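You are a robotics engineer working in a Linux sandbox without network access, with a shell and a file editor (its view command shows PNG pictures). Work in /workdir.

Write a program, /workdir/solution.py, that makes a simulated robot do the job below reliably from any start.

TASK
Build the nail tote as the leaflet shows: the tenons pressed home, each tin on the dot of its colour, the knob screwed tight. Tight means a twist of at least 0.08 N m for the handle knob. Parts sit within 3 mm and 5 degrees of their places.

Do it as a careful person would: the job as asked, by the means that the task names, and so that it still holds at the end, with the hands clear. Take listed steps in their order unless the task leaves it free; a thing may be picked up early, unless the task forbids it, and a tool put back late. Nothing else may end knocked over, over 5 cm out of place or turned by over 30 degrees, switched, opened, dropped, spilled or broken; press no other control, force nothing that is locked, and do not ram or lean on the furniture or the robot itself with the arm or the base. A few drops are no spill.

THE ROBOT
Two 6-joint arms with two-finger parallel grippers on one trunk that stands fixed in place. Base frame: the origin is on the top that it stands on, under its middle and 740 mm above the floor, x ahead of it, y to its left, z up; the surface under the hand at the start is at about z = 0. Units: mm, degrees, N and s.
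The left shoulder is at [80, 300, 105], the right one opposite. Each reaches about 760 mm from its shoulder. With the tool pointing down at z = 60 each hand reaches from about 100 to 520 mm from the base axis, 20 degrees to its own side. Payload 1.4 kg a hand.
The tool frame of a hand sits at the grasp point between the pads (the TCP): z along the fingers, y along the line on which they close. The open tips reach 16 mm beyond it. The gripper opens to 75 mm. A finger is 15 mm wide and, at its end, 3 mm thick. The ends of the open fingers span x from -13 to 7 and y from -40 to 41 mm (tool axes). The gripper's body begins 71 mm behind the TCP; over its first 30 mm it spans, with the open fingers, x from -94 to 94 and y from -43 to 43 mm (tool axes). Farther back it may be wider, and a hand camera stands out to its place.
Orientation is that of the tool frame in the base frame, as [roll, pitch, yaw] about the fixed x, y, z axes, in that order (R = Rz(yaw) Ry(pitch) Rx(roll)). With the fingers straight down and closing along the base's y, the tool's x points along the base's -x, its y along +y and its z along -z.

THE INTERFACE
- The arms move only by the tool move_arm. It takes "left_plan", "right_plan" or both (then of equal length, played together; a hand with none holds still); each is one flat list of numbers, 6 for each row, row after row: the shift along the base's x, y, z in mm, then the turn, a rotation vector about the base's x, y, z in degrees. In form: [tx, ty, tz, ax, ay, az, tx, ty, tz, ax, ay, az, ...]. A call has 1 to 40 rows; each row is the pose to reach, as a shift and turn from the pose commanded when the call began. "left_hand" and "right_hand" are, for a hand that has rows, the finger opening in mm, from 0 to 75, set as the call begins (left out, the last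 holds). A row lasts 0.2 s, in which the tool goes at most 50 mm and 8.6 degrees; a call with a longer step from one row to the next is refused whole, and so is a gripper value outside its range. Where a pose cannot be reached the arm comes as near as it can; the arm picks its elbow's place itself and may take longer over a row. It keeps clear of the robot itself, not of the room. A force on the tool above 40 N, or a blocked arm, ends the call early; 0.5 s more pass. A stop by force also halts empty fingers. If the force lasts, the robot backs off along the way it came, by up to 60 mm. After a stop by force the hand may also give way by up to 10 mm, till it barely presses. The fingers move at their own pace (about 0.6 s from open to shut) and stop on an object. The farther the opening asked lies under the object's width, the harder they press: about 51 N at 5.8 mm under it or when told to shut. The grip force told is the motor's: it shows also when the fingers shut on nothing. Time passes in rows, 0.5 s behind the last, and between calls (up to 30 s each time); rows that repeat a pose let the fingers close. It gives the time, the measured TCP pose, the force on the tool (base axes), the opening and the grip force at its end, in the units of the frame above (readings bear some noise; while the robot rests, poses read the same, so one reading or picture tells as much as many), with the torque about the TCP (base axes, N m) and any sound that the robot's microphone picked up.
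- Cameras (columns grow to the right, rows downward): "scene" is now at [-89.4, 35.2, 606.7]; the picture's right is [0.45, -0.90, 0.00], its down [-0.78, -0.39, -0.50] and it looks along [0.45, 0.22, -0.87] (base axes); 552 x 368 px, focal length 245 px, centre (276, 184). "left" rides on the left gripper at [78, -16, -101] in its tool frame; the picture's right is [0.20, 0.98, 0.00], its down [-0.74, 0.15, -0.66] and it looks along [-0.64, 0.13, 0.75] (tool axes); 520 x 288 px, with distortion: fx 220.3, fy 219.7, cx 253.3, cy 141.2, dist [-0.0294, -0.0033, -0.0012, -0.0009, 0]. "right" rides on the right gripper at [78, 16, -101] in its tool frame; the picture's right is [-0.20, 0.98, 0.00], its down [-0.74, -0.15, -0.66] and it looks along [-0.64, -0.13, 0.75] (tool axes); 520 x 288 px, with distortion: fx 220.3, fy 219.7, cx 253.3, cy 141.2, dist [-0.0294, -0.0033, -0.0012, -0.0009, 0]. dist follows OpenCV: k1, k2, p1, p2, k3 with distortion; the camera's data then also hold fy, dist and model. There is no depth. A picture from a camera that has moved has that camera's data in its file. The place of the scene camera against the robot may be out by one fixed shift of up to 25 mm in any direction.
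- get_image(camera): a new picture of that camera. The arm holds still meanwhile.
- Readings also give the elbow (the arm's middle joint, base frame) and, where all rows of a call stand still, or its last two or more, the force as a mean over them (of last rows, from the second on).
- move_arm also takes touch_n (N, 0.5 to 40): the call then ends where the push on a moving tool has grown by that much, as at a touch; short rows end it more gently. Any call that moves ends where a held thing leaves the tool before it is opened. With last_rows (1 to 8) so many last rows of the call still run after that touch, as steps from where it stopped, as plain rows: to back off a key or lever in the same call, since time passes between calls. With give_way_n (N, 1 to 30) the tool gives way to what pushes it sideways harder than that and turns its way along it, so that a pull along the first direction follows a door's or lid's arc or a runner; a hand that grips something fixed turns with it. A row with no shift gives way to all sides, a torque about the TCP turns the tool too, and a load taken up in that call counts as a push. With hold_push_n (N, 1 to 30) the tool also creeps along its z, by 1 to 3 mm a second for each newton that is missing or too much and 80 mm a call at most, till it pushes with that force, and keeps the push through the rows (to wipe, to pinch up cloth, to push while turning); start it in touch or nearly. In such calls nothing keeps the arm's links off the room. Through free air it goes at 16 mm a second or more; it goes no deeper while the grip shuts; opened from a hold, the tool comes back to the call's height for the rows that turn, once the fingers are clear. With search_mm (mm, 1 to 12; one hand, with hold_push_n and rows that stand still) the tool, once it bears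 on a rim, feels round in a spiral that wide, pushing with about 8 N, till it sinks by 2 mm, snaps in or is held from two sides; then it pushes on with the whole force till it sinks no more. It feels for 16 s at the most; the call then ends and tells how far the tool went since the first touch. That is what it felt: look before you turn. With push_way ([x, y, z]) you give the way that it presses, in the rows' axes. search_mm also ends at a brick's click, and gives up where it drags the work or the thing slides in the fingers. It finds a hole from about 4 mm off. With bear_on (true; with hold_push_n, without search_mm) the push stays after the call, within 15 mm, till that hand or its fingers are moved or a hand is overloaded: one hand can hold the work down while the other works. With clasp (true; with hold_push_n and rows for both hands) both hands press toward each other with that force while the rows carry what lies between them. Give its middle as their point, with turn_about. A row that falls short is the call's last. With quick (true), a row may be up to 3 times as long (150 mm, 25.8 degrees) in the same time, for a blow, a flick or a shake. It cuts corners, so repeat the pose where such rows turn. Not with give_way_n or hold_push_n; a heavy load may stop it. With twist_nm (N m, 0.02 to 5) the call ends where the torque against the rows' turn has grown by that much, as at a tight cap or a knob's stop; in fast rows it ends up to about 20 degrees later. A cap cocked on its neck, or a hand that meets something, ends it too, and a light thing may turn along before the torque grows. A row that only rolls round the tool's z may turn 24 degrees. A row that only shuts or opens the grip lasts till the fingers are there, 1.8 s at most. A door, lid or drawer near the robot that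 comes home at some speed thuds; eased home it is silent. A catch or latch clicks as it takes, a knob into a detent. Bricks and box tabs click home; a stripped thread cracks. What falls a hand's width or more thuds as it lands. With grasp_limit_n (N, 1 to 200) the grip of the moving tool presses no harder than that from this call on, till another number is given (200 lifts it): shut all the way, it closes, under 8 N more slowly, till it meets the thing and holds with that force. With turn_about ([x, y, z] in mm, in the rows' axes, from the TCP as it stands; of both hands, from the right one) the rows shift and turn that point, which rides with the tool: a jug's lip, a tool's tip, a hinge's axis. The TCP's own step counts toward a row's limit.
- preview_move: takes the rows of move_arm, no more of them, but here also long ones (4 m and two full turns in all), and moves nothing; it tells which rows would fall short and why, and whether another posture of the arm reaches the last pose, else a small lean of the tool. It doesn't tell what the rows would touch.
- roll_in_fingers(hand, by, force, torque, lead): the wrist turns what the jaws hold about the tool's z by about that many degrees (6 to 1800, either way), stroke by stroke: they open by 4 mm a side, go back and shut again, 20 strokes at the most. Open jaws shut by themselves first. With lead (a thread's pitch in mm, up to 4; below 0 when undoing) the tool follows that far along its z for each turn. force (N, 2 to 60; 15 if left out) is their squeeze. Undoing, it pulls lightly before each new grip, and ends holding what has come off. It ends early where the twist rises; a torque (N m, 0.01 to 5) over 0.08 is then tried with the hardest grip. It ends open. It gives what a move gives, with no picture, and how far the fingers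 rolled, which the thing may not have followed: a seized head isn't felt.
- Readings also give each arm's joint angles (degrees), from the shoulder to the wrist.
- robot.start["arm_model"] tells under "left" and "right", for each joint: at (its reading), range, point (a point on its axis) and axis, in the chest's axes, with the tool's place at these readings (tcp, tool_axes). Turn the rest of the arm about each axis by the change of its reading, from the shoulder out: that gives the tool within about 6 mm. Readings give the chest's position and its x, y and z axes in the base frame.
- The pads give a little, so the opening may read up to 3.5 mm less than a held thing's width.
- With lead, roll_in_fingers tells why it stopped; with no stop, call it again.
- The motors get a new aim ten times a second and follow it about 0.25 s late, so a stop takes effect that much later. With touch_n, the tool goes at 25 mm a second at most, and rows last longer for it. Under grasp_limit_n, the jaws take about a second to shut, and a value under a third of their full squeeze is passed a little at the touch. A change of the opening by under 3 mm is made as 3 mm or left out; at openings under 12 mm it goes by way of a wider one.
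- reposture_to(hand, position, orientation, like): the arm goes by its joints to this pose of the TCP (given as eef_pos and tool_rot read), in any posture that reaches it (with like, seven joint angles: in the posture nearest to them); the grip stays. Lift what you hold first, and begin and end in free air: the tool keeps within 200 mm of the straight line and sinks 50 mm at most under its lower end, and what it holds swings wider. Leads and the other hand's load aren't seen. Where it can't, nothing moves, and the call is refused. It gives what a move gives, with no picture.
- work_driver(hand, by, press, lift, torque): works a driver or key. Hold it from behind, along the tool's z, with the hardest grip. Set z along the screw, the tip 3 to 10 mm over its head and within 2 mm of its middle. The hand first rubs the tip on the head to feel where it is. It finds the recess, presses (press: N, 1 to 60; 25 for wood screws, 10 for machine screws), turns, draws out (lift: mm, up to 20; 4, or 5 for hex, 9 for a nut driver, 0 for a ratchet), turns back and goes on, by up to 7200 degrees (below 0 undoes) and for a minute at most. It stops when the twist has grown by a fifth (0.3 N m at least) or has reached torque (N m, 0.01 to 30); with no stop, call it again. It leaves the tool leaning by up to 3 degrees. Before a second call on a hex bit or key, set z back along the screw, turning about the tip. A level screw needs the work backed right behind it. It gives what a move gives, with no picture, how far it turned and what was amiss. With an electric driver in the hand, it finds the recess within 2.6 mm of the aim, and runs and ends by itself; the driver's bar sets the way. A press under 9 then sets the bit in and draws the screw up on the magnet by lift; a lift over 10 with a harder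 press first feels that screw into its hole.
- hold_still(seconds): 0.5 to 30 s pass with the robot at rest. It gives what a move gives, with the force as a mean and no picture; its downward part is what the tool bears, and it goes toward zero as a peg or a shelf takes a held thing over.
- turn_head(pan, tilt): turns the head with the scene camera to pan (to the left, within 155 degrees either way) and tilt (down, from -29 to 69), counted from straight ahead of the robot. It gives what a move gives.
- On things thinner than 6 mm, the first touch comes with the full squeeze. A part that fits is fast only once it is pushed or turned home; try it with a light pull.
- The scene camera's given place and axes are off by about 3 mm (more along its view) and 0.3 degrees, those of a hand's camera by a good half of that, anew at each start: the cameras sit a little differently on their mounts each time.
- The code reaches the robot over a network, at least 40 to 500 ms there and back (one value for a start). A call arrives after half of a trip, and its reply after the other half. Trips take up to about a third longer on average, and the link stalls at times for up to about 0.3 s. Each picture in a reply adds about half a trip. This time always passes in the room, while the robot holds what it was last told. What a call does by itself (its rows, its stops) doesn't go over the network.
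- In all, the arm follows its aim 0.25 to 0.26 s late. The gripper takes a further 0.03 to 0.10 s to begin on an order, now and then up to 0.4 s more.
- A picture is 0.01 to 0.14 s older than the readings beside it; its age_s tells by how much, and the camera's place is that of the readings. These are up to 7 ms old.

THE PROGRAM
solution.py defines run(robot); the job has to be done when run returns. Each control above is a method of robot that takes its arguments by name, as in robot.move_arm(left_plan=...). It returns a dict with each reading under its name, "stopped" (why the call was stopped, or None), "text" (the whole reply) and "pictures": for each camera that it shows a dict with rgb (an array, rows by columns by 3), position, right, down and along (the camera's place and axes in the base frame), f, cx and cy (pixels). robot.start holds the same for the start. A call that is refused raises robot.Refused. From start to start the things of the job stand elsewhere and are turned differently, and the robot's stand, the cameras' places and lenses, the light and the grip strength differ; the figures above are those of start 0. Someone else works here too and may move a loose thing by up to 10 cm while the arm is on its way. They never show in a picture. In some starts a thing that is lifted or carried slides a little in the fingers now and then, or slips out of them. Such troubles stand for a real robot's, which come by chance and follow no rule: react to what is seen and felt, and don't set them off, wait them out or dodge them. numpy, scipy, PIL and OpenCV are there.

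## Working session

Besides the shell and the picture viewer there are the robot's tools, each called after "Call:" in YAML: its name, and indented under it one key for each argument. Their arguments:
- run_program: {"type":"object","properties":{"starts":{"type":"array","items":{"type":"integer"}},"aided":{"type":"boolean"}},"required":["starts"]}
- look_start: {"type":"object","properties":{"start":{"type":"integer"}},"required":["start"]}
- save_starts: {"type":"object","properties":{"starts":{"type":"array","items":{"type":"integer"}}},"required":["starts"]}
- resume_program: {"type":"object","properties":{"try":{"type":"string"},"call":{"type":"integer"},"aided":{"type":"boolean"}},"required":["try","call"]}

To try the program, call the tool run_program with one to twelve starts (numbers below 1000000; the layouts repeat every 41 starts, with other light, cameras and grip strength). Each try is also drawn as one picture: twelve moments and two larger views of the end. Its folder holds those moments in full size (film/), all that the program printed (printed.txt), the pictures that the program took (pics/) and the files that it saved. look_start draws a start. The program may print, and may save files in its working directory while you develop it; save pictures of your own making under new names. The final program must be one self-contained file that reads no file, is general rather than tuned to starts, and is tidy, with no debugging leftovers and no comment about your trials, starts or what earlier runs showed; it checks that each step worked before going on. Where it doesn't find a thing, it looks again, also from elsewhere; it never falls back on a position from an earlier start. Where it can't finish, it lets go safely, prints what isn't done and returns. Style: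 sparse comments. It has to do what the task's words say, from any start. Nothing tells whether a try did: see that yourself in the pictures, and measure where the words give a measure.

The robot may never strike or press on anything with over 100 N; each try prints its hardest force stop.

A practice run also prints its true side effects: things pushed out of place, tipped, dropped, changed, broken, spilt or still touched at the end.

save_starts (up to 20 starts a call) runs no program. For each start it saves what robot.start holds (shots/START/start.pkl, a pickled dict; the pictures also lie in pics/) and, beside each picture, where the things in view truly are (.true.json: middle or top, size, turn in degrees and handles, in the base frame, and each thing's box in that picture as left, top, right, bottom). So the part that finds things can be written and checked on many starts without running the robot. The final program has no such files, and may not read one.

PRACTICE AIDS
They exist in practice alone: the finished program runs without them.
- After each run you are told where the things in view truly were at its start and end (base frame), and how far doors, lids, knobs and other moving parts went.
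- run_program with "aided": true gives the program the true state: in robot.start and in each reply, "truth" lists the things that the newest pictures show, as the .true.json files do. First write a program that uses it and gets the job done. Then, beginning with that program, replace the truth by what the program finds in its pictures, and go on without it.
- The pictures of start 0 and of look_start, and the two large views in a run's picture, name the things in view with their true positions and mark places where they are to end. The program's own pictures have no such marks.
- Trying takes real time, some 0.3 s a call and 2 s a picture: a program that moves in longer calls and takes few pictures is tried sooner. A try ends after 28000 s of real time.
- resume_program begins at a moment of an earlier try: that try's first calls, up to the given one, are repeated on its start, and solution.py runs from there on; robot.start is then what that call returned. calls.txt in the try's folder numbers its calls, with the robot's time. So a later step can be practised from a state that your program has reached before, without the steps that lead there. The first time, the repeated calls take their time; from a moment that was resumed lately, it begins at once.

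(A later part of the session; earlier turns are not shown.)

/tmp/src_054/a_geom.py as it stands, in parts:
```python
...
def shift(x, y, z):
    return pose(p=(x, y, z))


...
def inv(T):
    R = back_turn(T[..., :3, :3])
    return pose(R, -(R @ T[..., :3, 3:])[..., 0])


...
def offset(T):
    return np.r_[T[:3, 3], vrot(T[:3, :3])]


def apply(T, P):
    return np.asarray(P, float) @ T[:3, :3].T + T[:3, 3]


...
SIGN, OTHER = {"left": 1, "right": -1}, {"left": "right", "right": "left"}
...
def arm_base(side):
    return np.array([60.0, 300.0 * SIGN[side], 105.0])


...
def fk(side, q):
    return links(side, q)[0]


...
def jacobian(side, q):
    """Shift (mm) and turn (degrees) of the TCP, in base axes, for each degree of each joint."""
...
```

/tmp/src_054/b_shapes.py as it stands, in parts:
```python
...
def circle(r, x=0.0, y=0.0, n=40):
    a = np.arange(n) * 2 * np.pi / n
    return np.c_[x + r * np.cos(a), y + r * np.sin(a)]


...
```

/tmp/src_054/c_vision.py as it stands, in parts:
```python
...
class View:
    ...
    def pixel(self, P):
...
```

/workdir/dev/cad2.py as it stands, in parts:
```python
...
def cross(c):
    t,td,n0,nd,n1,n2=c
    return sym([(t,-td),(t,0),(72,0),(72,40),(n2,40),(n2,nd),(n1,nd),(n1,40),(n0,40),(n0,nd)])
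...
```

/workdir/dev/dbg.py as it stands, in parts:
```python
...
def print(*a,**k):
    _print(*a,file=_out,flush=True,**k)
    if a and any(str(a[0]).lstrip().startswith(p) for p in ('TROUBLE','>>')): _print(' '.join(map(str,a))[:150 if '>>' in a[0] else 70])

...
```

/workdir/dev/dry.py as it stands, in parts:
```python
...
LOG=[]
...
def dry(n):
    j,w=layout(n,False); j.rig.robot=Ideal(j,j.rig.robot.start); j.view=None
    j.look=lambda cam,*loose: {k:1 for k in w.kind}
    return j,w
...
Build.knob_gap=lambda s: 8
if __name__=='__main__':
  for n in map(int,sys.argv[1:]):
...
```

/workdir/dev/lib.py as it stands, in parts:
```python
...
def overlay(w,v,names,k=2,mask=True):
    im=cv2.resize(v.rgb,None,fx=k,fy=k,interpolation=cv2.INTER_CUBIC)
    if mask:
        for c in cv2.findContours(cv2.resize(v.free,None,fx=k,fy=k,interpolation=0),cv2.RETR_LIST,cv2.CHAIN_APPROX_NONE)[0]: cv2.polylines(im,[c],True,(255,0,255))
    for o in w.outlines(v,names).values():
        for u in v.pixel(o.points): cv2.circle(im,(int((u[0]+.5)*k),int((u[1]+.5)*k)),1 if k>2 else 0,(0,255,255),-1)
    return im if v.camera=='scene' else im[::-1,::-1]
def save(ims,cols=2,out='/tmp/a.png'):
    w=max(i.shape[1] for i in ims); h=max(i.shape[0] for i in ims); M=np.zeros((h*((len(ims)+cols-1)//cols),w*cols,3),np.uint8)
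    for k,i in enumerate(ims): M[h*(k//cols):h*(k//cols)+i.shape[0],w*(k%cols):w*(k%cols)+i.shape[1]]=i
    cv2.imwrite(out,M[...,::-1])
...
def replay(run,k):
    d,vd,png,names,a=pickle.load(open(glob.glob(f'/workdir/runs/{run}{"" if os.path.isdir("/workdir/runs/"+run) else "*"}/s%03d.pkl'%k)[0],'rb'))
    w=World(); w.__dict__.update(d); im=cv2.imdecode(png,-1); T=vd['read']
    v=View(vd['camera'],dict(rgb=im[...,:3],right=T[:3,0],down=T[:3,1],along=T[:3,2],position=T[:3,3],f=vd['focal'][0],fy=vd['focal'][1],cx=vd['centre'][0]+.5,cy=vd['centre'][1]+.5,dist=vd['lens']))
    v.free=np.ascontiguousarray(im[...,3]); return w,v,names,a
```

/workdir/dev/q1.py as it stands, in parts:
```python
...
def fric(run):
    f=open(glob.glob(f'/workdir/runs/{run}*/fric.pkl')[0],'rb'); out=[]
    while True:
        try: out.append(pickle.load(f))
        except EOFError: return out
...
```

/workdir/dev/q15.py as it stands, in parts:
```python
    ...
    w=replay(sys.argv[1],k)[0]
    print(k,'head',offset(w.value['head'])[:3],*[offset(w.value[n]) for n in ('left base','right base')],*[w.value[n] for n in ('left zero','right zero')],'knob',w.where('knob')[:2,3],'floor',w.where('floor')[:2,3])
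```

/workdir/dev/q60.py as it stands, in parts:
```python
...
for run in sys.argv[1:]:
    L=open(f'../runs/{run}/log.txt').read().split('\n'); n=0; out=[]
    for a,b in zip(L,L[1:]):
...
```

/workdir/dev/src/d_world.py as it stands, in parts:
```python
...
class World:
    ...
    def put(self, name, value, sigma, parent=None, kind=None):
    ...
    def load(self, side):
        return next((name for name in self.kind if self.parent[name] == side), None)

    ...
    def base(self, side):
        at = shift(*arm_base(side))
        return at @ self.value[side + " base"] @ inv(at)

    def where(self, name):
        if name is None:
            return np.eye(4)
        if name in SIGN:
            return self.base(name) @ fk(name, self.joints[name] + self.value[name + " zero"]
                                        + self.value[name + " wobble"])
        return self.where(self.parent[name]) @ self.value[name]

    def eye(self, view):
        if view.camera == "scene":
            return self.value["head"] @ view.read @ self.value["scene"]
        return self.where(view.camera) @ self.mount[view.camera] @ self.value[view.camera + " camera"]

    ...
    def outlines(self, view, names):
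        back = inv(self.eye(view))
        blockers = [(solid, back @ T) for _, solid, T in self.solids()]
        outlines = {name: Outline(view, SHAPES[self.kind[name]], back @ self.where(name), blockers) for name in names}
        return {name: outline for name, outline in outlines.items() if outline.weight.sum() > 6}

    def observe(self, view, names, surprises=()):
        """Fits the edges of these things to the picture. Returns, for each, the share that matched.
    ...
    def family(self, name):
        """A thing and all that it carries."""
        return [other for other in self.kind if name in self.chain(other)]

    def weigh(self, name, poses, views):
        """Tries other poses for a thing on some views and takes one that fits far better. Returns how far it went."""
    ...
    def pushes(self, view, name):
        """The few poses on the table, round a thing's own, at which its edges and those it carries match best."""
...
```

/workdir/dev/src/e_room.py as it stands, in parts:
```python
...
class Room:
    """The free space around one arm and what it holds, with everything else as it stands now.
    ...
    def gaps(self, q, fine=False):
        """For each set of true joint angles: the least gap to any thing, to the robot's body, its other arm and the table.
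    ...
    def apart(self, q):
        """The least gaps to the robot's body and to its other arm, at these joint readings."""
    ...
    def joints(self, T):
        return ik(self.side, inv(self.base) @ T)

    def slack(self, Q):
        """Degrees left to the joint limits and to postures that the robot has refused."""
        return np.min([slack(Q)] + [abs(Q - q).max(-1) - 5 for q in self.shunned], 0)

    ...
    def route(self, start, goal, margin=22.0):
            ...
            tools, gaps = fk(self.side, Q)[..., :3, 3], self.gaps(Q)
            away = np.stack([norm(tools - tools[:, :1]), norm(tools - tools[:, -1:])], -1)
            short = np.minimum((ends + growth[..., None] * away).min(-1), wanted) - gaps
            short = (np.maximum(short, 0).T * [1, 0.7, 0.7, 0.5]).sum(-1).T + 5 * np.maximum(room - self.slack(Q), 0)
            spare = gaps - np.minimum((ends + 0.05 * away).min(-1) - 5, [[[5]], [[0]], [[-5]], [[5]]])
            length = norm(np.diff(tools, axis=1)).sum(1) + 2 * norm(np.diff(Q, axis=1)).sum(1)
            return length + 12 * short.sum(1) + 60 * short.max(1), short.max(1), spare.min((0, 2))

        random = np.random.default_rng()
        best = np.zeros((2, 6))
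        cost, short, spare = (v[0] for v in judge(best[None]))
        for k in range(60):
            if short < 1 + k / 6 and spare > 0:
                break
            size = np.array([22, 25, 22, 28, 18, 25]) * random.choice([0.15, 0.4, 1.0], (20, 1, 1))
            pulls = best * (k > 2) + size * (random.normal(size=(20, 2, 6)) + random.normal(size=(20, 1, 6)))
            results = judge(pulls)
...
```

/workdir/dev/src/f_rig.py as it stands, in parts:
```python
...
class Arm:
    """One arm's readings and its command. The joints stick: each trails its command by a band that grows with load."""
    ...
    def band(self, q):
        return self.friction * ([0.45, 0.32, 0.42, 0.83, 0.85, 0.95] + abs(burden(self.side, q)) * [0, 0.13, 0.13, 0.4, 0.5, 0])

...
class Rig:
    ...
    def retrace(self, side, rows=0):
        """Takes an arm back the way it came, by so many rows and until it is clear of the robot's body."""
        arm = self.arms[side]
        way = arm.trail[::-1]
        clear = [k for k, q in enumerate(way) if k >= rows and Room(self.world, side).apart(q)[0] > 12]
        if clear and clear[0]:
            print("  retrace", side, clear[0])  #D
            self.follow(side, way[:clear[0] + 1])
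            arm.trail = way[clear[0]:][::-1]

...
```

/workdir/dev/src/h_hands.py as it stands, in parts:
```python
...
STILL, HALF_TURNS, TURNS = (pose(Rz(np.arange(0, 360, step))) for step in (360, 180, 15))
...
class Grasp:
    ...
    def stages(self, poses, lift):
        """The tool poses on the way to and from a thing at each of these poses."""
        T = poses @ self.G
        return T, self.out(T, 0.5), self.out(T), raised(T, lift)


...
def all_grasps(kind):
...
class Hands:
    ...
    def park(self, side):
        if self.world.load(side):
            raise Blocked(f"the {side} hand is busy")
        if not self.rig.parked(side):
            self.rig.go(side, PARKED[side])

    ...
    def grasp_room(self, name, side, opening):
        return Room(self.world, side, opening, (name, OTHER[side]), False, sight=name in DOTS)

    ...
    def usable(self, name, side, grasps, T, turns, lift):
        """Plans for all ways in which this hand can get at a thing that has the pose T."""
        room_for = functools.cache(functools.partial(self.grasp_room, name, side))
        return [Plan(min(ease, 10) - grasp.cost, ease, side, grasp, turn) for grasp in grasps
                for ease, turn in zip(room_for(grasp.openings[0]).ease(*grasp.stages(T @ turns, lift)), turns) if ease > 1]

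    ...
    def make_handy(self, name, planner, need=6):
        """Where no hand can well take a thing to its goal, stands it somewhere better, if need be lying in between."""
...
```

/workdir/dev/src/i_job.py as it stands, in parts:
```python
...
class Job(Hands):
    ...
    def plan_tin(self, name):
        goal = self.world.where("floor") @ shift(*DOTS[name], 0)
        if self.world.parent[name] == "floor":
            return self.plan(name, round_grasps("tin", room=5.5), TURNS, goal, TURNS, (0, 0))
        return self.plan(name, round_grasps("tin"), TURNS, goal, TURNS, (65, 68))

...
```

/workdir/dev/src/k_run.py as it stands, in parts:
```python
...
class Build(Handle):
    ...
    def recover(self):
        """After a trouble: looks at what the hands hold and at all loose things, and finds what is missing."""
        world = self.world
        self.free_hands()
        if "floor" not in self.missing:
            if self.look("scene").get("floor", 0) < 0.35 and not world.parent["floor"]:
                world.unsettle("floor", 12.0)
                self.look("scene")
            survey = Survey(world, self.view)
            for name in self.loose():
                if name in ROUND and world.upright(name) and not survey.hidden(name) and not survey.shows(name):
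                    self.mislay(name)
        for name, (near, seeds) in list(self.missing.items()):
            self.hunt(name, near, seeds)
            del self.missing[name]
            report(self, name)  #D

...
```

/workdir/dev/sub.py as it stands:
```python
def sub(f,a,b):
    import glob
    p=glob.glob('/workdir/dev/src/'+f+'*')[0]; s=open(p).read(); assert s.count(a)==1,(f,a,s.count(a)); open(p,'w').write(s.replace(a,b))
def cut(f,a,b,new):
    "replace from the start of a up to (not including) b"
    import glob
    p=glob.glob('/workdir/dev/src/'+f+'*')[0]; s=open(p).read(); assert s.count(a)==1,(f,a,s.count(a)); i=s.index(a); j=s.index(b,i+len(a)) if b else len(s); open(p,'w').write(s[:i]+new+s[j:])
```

```bash
cd /workdir/dev; cat > _e.py <<'E'
from sub import *
sub('e_room','random = np.random.default_rng()','random = np.random.default_rng(int(abs(start).sum() * 1000))')
sub('k_run','''.get("floor", 0) < 0.35 and not world.parent["floor"]:''','''.get("tote", 1) < 0.35 and not world.parent["floor"]:''')
sub('f_rig','''        way = arm.trail[::-1]
        clear = [k for k, q in enumerate(way) if k >= rows and Room(self.world, side).apart(q)[0] > 12]
''','''        room, way = Room(self.world, side), arm.trail[::-1]
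        clear = [k for k, q in enumerate(way) if k >= rows and room.apart(q)[0] > 12]
''')
E
python3 _e.py; grep -n ' s ' ../runs/054_start48/log.txt | tail -12 | cut -c1-80 | head -3; cat > _t.py <<'E'
from lib import *
import re
for k in (130,138):
    w,v,names,a=replay('054_start48',k); h=replay('054_start48',k-1)[1]; t0=time.time()
    print(w.observe(v,names,*a)); P=w.pushes(v,'floor'); print(time.time()-t0,[offset(T)[[0,1,5]] for T in P])
    print(w.weigh('floor',P,(v,h)),offset(w.where('floor')),time.time()-t0)
    save([overlay(w,v,w.family('floor')),overlay(w,h,w.family('floor'))])
for run in ('054_start47','054_start61','054_start43'):
    out=[]
    for l in open(f'../runs/{run}/log.txt'):
        A=l.split()
        if A[:1]==['see']:
            d=dict(zip(A[3::2],map(float,A[4::2])))
            if A[2]=='s' or not d or np.mean(list(d.values()))<.4:
                w,v,names,a=replay(run,int(A[1]))
                if 'floor' not in names: continue
                wt=sum(o.weight.sum() for o in w.outlines(v,w.family('floor')).values())
                out.append('%s%s:%.0f/%.2f'%(A[1],A[2],wt,w.observe(v,names,*a).get('tote',9)))
    print(run[-2:],*out)
E
OMP_NUM_THREADS=1 python3 _t.py
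```

```text
294:  see 172 s 
295:  see 173 s 
309:  see 180 s 
{'tote': np.float64(0.0)}
2.772430419921875 [array([ 255.42,  177.83, -137.09]), array([ 260.42,  182.83, -132.09]), array([ 255.42,  177.83, -142.09]), array([ 260.42,  182.83, -127.09]), array([ 255.42,  167.83, -147.09])]
210.352450361873 [ 257.07  180.9    14.01   -0.04   -0.02 -135.12] 3.7120304107666016
{'tote': np.float64(0.0)}
2.7472591400146484 [array([ 265.42,  172.83, -127.09]), array([ 265.42,  167.83, -132.09]), array([ 265.42,  177.83, -122.09]), array([ 265.42,  162.83, -137.09]), array([ 270.42,  142.83, -142.09])]
181.7036469236915 [ 263.38  171.48   14.01   -0.04   -0.02 -127.74] 3.6833391189575195
47 1s:203/0.93 10s:189/0.94 23s:186/0.91 50l:0/9.00 114r:0/9.00 115s:524/0.72 116s:525/0.72 117r:0/9.00 119l:0/9.00 121r:0/9.00 190r:0/9.00 192r:0/9.00
61 1s:199/0.94 10s:197/0.94 23s:197/0.93 54l:0/9.00 100r:11/9.00 101r:12/9.00 102s:487/0.73 103s:488/0.73 153l:26/9.00 191r:0/9.00 193r:0/9.00 236s:467/0.66 238r:0/9.00 240r:0/9.00 270r:81/9.00
43 1s:198/0.93 10s:199/0.92 23s:201/0.89 29r:155/0.00 30r:0/9.00 33s:201/0.89 34s:201/0.89 63r:420/0.45 83r:632/0.38 88r:676/0.38 90r:601/0.35 92r:569/0.36 94r:684/0.38 100r:649/0.43 102r:604/0.42 125r:73/9.00 150r:694/0.40 151r:755/0.37 152r:699/0.39 153r:721/0.39 154r:840/0.38 164r:1070/0.40 165r:1006/0.43 176r:1370/0.41 177r:1340/0.42 178r:1153/0.44 179r:1417/0.42 182r:1018/0.40 192l:0/9.00 194l:0/9.00 196l:0/9.00 203r:0/9.00 205r:0/9.00 219r:263/0.45
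```

```bash
cd /workdir/dev; cat > q61.py <<'E'
from dry import *
def state(run,k):
    j,w=dry(0); j.park('left'); j.park('right'); r=replay(run,k)[0]
    for n in r.index:
        if 'wobble' not in n: w.put(n,r.value[n],[1]*6,r.parent[n],r.kind.get(n))
    j.park('left'); j.park('right'); j.backdrop=True; LOG.clear()
    return j,w
if __name__=='__main__':
  for run,k,name in (('054_start52',145,'red'),('054_start66',219,'knob')):
    j,w=state(run,k); here=w.where(name); print(offset(here),offset(w.value['left base']),offset(w.value['right base']))
    for side in SIGN:
        U=j.usable(name,side,all_grasps(w.kind[name]),here,TURNS,65); U.sort(key=lambda p:-p.ease)
        print(side,len(U),[('%.1f c%.1f tilt%.0f'%(p.ease,p.grasp.cost,np.degrees(np.arccos(-p.grasp.G[2,2]))*np.sign(-p.grasp.G[2,0]))) for p in U[:6]])
        rf=j.grasp_room(name,side,50); res=[]
        for g in all_grasps(w.kind[name]):
            Q=rf.joints(np.array(g.stages(here@TURNS,65)))
            for i in range(24):
                G=rf.gaps(Q[:,i],True).min(1); s=3*rf.slack(Q[:,i]).min()-3
                res.append((min(s,G[0],2.7+.45*G[1],G[2],2*G[3]),s,*G,np.degrees(np.arccos(-g.G[2,2]))*np.sign(-g.G[2,0]),i*15))
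        print(np.array(sorted(res,reverse=True)[:5]).round(1))
    t0=time.time(); j.make_handy(name,(lambda:j.plan_tin(name)) if name!='knob' else j.plan_knob); print(LOG,time.time()-t0)
E
OMP_NUM_THREADS=1 python3 q61.py
```

```text
[ 123.68 -355.95   -0.02   -0.02    0.01   -0.06] [-15.94  -4.84  -0.09   0.11  -0.84  -0.15] [-5.1  -5.83 -0.74 -0.07 -0.61 -0.1 ]
left 0 []
[[-16.6 -15.3 -16.6  -9.9  15.8   4.   15.  330. ]
 [-17.1 -15.3 -17.1  -6.7  14.    6.4  15.  330. ]
 [-17.7 -15.3 -17.7 -10.2  13.8   2.9  15.  330. ]
 [-18.2 -15.3 -18.2  -7.2  12.2   5.6  15.  330. ]
 [-18.2 -15.3 -18.2  -7.2  12.2   5.6  15.  330. ]]
right 5 ['3.2 c1.0 tilt0', '2.9 c1.9 tilt0', '2.5 c1.9 tilt0', '2.3 c0.0 tilt0', '1.0 c1.0 tilt0']
[[  3.2   4.3  40.    1.1 389.8 109.7   0.  285. ]
 [  3.2   4.3  40.    1.1 389.8 109.7   0.  285. ]
 [  2.9   2.9  40.    2.5 390.5 109.7   0.  285. ]
 [  2.5   4.4  40.   -0.4 384.7 109.7   0.  270. ]
 [  1.    3.2  40.   -3.7 384.2 109.7   0.  270. ]]
['  aside red right 3.2 [ -1.5   0.   59.5   0.  180.    0. ] [ 220. -120.    0.    0.    0.   30.]', 'preview', 'preview', 'preview', '  pick red right [  0.23   0.66 -22.39] [-0.5  -0.69  0.01] [-0.5  -0.69  0.01] 3.2', 'preview', 'preview', 'preview', '  put red [-0.28  0.09 -1.39  0.1   0.   -0.05]'] 0.635230302810669
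[ 32.1  163.87  -0.     0.    -0.     0.  ] [-28.67  -6.85  -0.1    0.11  -0.35   0.16] [  1.32 -10.76   0.46   0.08  -1.31  -0.1 ]
left 0 []
[[  0.5   8.2  40.   -4.8 207.2   4.  -30.  270. ]
 [ -0.2   9.5  40.   -6.4 234.3   6.5 -20.  270. ]
 [ -0.4   9.   40.   -6.8 254.9   9.1 -10.  285. ]
 [ -0.5   9.6  40.   -7.2 252.    9.1 -10.  270. ]
 [ -0.5   8.9  40.   -7.2 238.5   6.5 -20.  285. ]]
right 21 ['6.1 c2.0 tilt30', '5.7 c0.0 tilt0', '5.1 c3.9 tilt30', '5.0 c3.0 tilt30', '4.8 c1.9 tilt0', '4.7 c3.0 tilt30']
[[  6.1  61.5  10.    7.5  20.9  10.   30.   60. ]
 [  6.1  61.5  10.    7.5  20.9  10.   30.   60. ]
 [  5.7   9.7   7.4   6.6   8.2  11.5   0.  210. ]
 [  5.7   9.7   7.4   6.6   8.2  11.5   0.  210. ]
 [  5.5  56.5   5.5   7.2  15.7  17.   30.   45. ]]
['  aside knob right 5.7 [ -1.5   0.   19.    0.  180.    0. ] [ 240. -160.    0.    0.    0.   45.]', 'preview', 'preview', 'preview', 'preview', 'preview', 'preview', '  pick knob right [  1.45   0.36 -22.52] [-1.17 -0.58 -0.62] [-1.17 -0.58 -0.62] 5.7', 'preview', 'preview', 'preview', '  put knob [ 0.58  0.01 -1.01 -0.02 -0.18  0.01]'] 1.980729103088379
```

```bash
cd /workdir/dev; cat > _t.py <<'E'
from lib import *
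w,v,names,a=replay('054_start66',220)
f=open('../runs/054_start66/fric.pkl','rb'); L=[]
while True:
    try: L.append(pickle.load(f))
    except EOFError: break
arm=Arm('right')
for k in range(534,546):
    e=L[k]; print(k,e[0][0],e[7],e[8],'lag',(e[3]-e[4]).round(1),'F',e[9],'tcp',fk(e[0],e[4])[:3,3].round(0))
for k in (536,540):
    e=L[k]; q=e[4]; lag=e[3]-q; b=arm.band(q); tau=Arm.STIFFNESS*np.sign(lag)*np.maximum(abs(lag)-b,0); J0=jacobian('right',q); T=fk('right',q); res=[]
    for p in itertools.product(range(-120,121,10),range(-80,81,10),range(-200,17,10)):
        J=J0[:3]+np.radians(np.cross(J0[3:].T,T[:3,:3]@p)).T; W=1/(Arm.STIFFNESS*.4)
        F,r=np.linalg.lstsq(J.T*W[:,None],tau*W,rcond=None)[:2]; res.append((r[0],*p,*-F,*apply(w.where('right')@np.eye(4),np.array(p,float))))
    print(np.array(sorted(res)[:60:6]).round(1))
E
python3 _t.py
```

```text
534 l follow go lag [-0.8  0.2  0.7 -1.3 -0.9  0.5] F [-0.2 -1.4 -0.1] tcp [228. 520. 231.]
535 r follow go lag [ 0.5  3.3 -0.9 -0.1 -1.6 -2.1] F [ 2.5 -7.7  2.8] tcp [ 34. 185.  82.]
536 r follow line lag [ 0.7  3.9  2.9 -3.7 -2.5 -1.3] F [ 0.7 -1.5 14.3] tcp [ 33. 185.  81.]
537 r settle take lag [ 0.6  6.6  2.9 -3.3 -4.8 -1.9] F [ 1.7 -7.5 17.8] tcp [ 32. 185.  80.]
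538 r settle take lag [ 0.6  6.7  2.8 -3.4 -4.8 -2.4] F [ 2.8 -6.9 18.7] tcp [ 32. 185.  79.]
539 r settle take lag [ 0.6  6.7  2.8 -3.5 -4.8 -3. ] F [ 2.4 -8.6 18.3] tcp [ 32. 185.  79.]
540 r follow line lag [ 0.4  6.8  2.9 -4.9 -4.1 -0.8] F [ 1.1 -5.6 21. ] tcp [ 32. 185.  79.]
541 r settle take lag [ 0.1  6.9  3.  -3.8 -4.8 -0.3] F [ 0.7 -4.6 21.3] tcp [ 31. 184.  79.]
542 r settle take lag [ 0.2  7.   3.  -3.9 -4.3 -1.7] F [ 1.5 -8.4 19.7] tcp [ 31. 185.  79.]
543 r follow go lag [-0.2  0.6  1.   0.6 -0.7  1.2] F [0.1 0.3 2.4] tcp [ 225. -523.  238.]
544 r follow go lag [ 0.3  1.2  0.8  1.1 -0.6  0.7] F [0.7 0.3 1. ] tcp [ 15. 171.  65.]
545 r follow line lag [-0.4  1.1  1.4 -1.3 -0.6 -0.9] F [-1.2  0.1  2.1] tcp [ 18. 178.  54.]
[[   3.3  -30.    60.  -200.     0.4   -1.9    8.5   40.2   90.6  267.6]
 [   3.4  -20.    20.   -10.     0.6   -2.4    8.3   35.5  136.5   78.7]
 [   3.4  -20.    10.    10.     0.7   -2.6    8.3   31.3  145.9   58.8]
 [   3.4  -30.    50.  -140.     0.5   -1.9    8.7   37.2  101.3  207.8]
 [   3.4  -20.    30.   -60.     0.5   -2.5    8.3   38.8  126.2  128.5]
 [   3.4  -30.    40.   -30.     0.5   -1.7    8.7   35.8  113.6   98. ]
 [   3.4  -30.    30.    10.     0.7   -1.8    8.6   32.2  123.6   58.2]
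 [   3.4  -30.    40.    10.     0.4   -1.5    8.7   37.   114.8   58. ]
 [   3.4  -20.    30.   -70.     0.5   -2.5    8.3   38.5  125.9  138.5]
 [   3.4  -30.    40.   -80.     0.7   -2.     8.6   34.2  112.   148. ]]
[[   3.1  -30.    30.    10.     0.8   -3.1   16.    32.2  123.6   58.2]
 [   3.2  -30.    30.   -30.     1.1   -3.3   15.9   31.   122.3   98.1]
 [   3.2  -30.    40.   -40.     0.6   -2.7   16.1   35.5  113.2  108. ]
 [   3.2  -30.    40.     0.     0.5   -2.6   16.1   36.7  114.5   68. ]
 [   3.2  -20.    20.   -20.     0.7   -4.2   15.6   35.2  136.2   88.7]
 [   3.3  -20.    20.   -30.     0.8   -4.3   15.5   34.9  135.9   98.7]
 [   3.4  -20.    20.   -40.     0.8   -4.4   15.5   34.6  135.6  108.7]
 [   3.5  -20.    20.   -50.     0.9   -4.6   15.4   34.3  135.3  118.7]
 [   3.5  -30.    20.   -30.     1.6   -4.    15.7   26.1  131.1   98.3]
 [   3.6  -20.    30.  -100.     0.8   -4.5   15.4   37.5  124.9  168.5]]
```

```bash
cd /workdir/dev; cat > _t.py <<'E'
from lib import *
ims=[]
for run,k in (('054_start66',220),('054_start66',221),('054_start54',30),('054_start66',21)):
    w,v,names,a=replay(run,k); K=2 if v.camera!='scene' else 3
    im=cv2.resize(v.rgb,None,fx=K,fy=K,interpolation=cv2.INTER_CUBIC); back=inv(w.eye(v))
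    for s in SIGN:
        T=w.base(s)@shift(*arm_base(s)[:2],0)
        for r,z,c in ((38,0,(0,255,255)),(38,55,(0,255,255)),(66,75,(255,255,0)),(66,150,(255,0,255))):
            P=apply(back@T,np.c_[circle(r,n=90),np.full(90,z)])
            for u in v.pixel(P[P[:,2]>20]): cv2.circle(im,(int((u[0]+.5)*K),int((u[1]+.5)*K)),1,c,-1)
    im=im[500:1076,100:1140] if v.camera=='scene' else im[::-1,::-1]
    ims.append(cv2.resize(np.ascontiguousarray(im),None,fx=.75,fy=.75))
save(ims)
E
python3 _t.py
```

```text
(no output)
```

View /tmp/a.png

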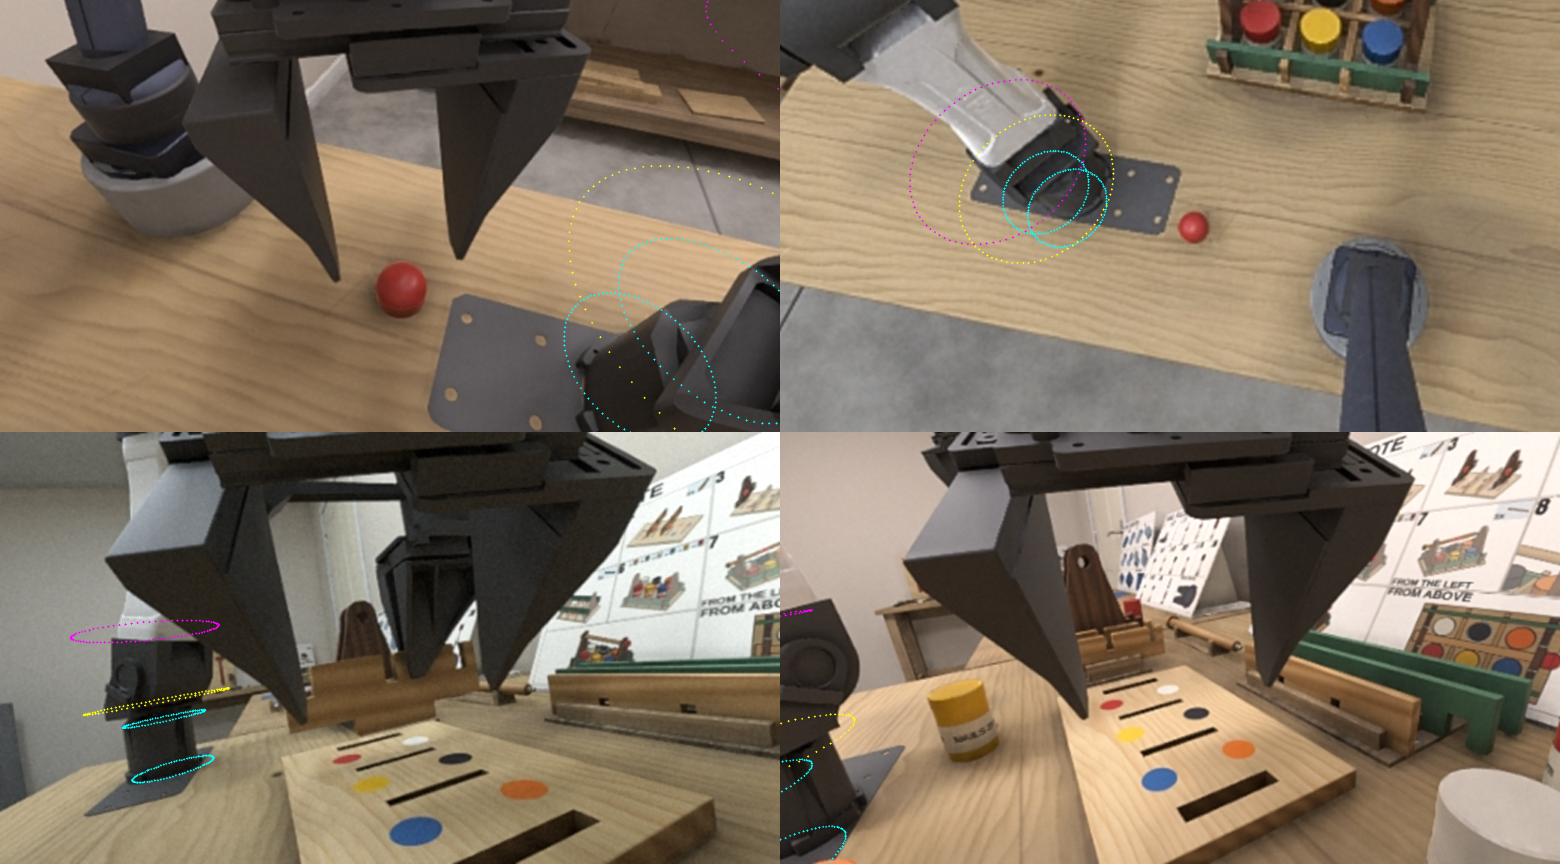

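```bash
cd /workdir/dev; wc -l src/*.py; cat build.sh; cat ex19.py; cat dry.py
```

```text
   199 src/a_geom.py
   173 src/b_shapes.py
   124 src/c_vision.py
   298 src/d_world.py
   160 src/e_room.py
   321 src/f_rig.py
   324 src/g_find.py
   513 src/h_hands.py
   296 src/i_job.py
   223 src/j_handle.py
   131 src/k_run.py
  2762 total
#!/bin/bash
# with an argument: development build (keeps the lines marked #D); without: the final file
cd /workdir/dev; if [ -n "$1" ]; then cat src/*.py dbg.py $1 > ../solution.py; else cat src/*.py | sed '/#D$/d' > ../solution.py; fi; python3 -m py_compile ../solution.py && rm -rf ../__pycache__
@guarded
def run(robot):
    job=Build(Counted(robot)); w=job.world
    try:
        for tag,step in job.steps():
            ck(job,tag); job.attempt(step)
        ck(job,'done'); print('>> DONE',job.rig.reply['clock'])
    finally:
        job.withdraw(); verdict(job)
"""ideal robot, no vision: checks the flow and the planning"""
import q8,lib,sys,traceback
from q8 import *
from scipy.spatial.transform import Rotation as Rot
LOG=[]
lib.print=lambda *a,**k: LOG.append(' '.join(map(str,a))); lib.NPIC=[0]; lib.traceback=traceback; lib.gather=lib.report=lambda *a: None
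class Ideal:
    class Refused(Exception): pass
    def __init__(s,job,start):
        s.job=job; s.start=start; s.d=dict(start,stopped=None,text=''); s.cmd={k:job.rig.arms[k].pose for k in SIGN}; s.q={k:job.rig.arms[k].q for k in SIGN}; s.rows=0
    def move_arm(s,**kw):
        d=dict(s.d,text='snap' if sys._getframe(2).f_code.co_name=='press' else '',stopped='the torque grew' if 'twist_nm' in kw else None)
        for n in SIGN:
            if n+'_plan' in kw:
                rows=np.array(kw[n+'_plan']).reshape(-1,6); assert len(rows)<=40; arm=s.job.rig.arms[n]
                st=np.diff(np.r_[np.zeros((1,6)),rows][:,:3],axis=0); assert norm(st).max()<=50
                for r in rows:
                    T=pose(rotv(r[3:])@s.cmd[n][:3,:3],s.cmd[n][:3,3]+r[:3]); a=ik(n,T)-arm.bias; b=arm.band(s.q[n])/arm.friction; s.q[n]=np.clip(s.q[n],a-b,a+b)
                s.cmd[n]=T; T=fk(n,s.q[n]); d['clock']+=.2*len(rows)+.7
                d[n+'_eef_pos']=list(T[:3,3]); d[n+'_tool_rot']=list(Rot.from_matrix(T[:3,:3]).as_euler('xyz',degrees=True))
                if n+'_hand' in kw: d[n+'_gripper_width']=kw[n+'_hand'] or s.job.plans[n].grasp.width-1; d[n+'_grip_force']=0 if kw[n+'_hand'] else 50
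        s.d=d; return d
    def reposture_to(s,hand,**k): s.cmd[hand]=fk(hand,s.q[hand]); return dict(s.d,stopped=None,text='')
    def preview_move(s,**k): LOG.append('preview'); return dict(text='')
    def turn_head(s,**k): return s.d
def dry(n):
    j,w=layout(n,False); j.rig.robot=Ideal(j,j.rig.robot.start); j.view=None
    j.look=lambda cam,*loose: {k:1 for k in w.kind}
    return j,w
class S:
    def __init__(s,*a): pass
    def shows(s,n): return True
    def hidden(s,n): return False
lib.Survey=S
Build.knob_gap=lambda s: 8
if __name__=='__main__':
  for n in map(int,sys.argv[1:]):
    j,w=dry(n); LOG.clear(); t0=time.time()
    try:
        j.park('left'); j.park('right')
        for tag,step in list(j.steps())[1:]:
            LOG.append('== '+tag); j.attempt(step)
        j.park('left'); j.park('right')
    except Exception as e: print('   FAIL',tag,repr(e),[(t.name,t.lineno) for t in traceback.extract_tb(e.__traceback__)][-5:])
    print(n,'t=%.0f cpu %.0f'%(j.rig.reply['clock'],time.time()-t0),'picks',sum('pick' in l for l in LOG),'previews',LOG.count('preview'),*[l[:200] for l in LOG if 'TROUBLE' in l],flush=True)
```

```bash
cd /workdir/dev; export OMP_NUM_THREADS=1; (timeout 550 python3 dry.py 0 2 4 6 8 10 12 14 > /tmp/d0.txt 2>&1 &) ; timeout 550 python3 dry.py 1 3 5 7 9 11 13 15 > /tmp/d1.txt 2>&1; sleep 5; cat /tmp/d0.txt /tmp/d1.txt | cut -c1-300
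```

```text
   FAIL cross 1 AttributeError("'NoneType' object has no attribute 'rgb'") [('attempt', 2721), ('fit_panel', 2274), ('insert_panel', 2303), ('look_both', 1732), ('add', 1448)]
0 t=88 cpu 2 picks 3 previews 4
   FAIL cross 1 AttributeError("'NoneType' object has no attribute 'rgb'") [('attempt', 2721), ('fit_panel', 2274), ('insert_panel', 2303), ('look_both', 1732), ('add', 1448)]
2 t=133 cpu 4 picks 5 previews 6
   FAIL cross 1 AttributeError("'NoneType' object has no attribute 'rgb'") [('attempt', 2721), ('fit_panel', 2274), ('insert_panel', 2303), ('look_both', 1732), ('add', 1448)]
4 t=60 cpu 1 picks 2 previews 0
   FAIL cross 1 AttributeError("'NoneType' object has no attribute 'rgb'") [('attempt', 2721), ('fit_panel', 2274), ('insert_panel', 2303), ('look_both', 1732), ('add', 1448)]
6 t=74 cpu 2 picks 3 previews 0
   FAIL cross 1 AttributeError("'NoneType' object has no attribute 'rgb'") [('attempt', 2721), ('fit_panel', 2274), ('insert_panel', 2303), ('look_both', 1732), ('add', 1448)]
8 t=53 cpu 1 picks 2 previews 0
   FAIL cross 1 AttributeError("'NoneType' object has no attribute 'rgb'") [('attempt', 2721), ('fit_panel', 2274), ('insert_panel', 2303), ('look_both', 1732), ('add', 1448)]
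10 t=73 cpu 2 picks 3 previews 0
   FAIL cross 1 AttributeError("'NoneType' object has no attribute 'rgb'") [('attempt', 2721), ('fit_panel', 2274), ('insert_panel', 2303), ('look_both', 1732), ('add', 1448)]
12 t=124 cpu 4 picks 5 previews 0
   FAIL cross 1 AttributeError("'NoneType' object has no attribute 'rgb'") [('attempt', 2721), ('fit_panel', 2274), ('insert_panel', 2303), ('look_both', 1732), ('add', 1448)]
14 t=79 cpu 2 picks 3 previews 0
   FAIL cross 1 AttributeError("'NoneType' object has no attribute 'rgb'") [('attempt', 2721), ('fit_panel', 2274), ('insert_panel', 2303), ('look_both', 1732), ('add', 1448)]
1 t=76 cpu 2 picks 3 previews 0
   FAIL cross 1 AttributeError("'NoneType' object has no attribute 'rgb'") [('attempt', 2721), ('fit_panel', 2274), ('insert_panel', 2303), ('look_both', 1732), ('add', 1448)]
3 t=25 cpu 1 picks 1 previews 1
   FAIL cross 1 AttributeError("'NoneType' object has no attribute 'rgb'") [('attempt', 2721), ('fit_panel', 2274), ('insert_panel', 2303), ('look_both', 1732), ('add', 1448)]
5 t=55 cpu 1 picks 2 previews 0
   FAIL cross 1 AttributeError("'NoneType' object has no attribute 'rgb'") [('attempt', 2721), ('fit_panel', 2274), ('insert_panel', 2303), ('look_both', 1732), ('add', 1448)]
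7 t=83 cpu 3 picks 3 previews 0
   FAIL cross 1 AttributeError("'NoneType' object has no attribute 'rgb'") [('attempt', 2721), ('fit_panel', 2274), ('insert_panel', 2303), ('look_both', 1732), ('add', 1448)]
9 t=104 cpu 3 picks 4 previews 2
   FAIL cross 1 AttributeError("'NoneType' object has no attribute 'rgb'") [('attempt', 2721), ('fit_panel', 2274), ('insert_panel', 2303), ('look_both', 1732), ('add', 1448)]
11 t=86 cpu 2 picks 3 previews 1
   FAIL cross 1 AttributeError("'NoneType' object has no attribute 'rgb'") [('attempt', 2721), ('fit_panel', 2274), ('insert_panel', 2303), ('look_both', 1732), ('add', 1448)]
13 t=56 cpu 1 picks 2 previews 0
   FAIL cross 1 AttributeError("'NoneType' object has no attribute 'rgb'") [('attempt', 2721), ('fit_panel', 2274), ('insert_panel', 2303), ('look_both', 1732), ('add', 1448)]
15 t=128 cpu 4 picks 5 previews 8
```

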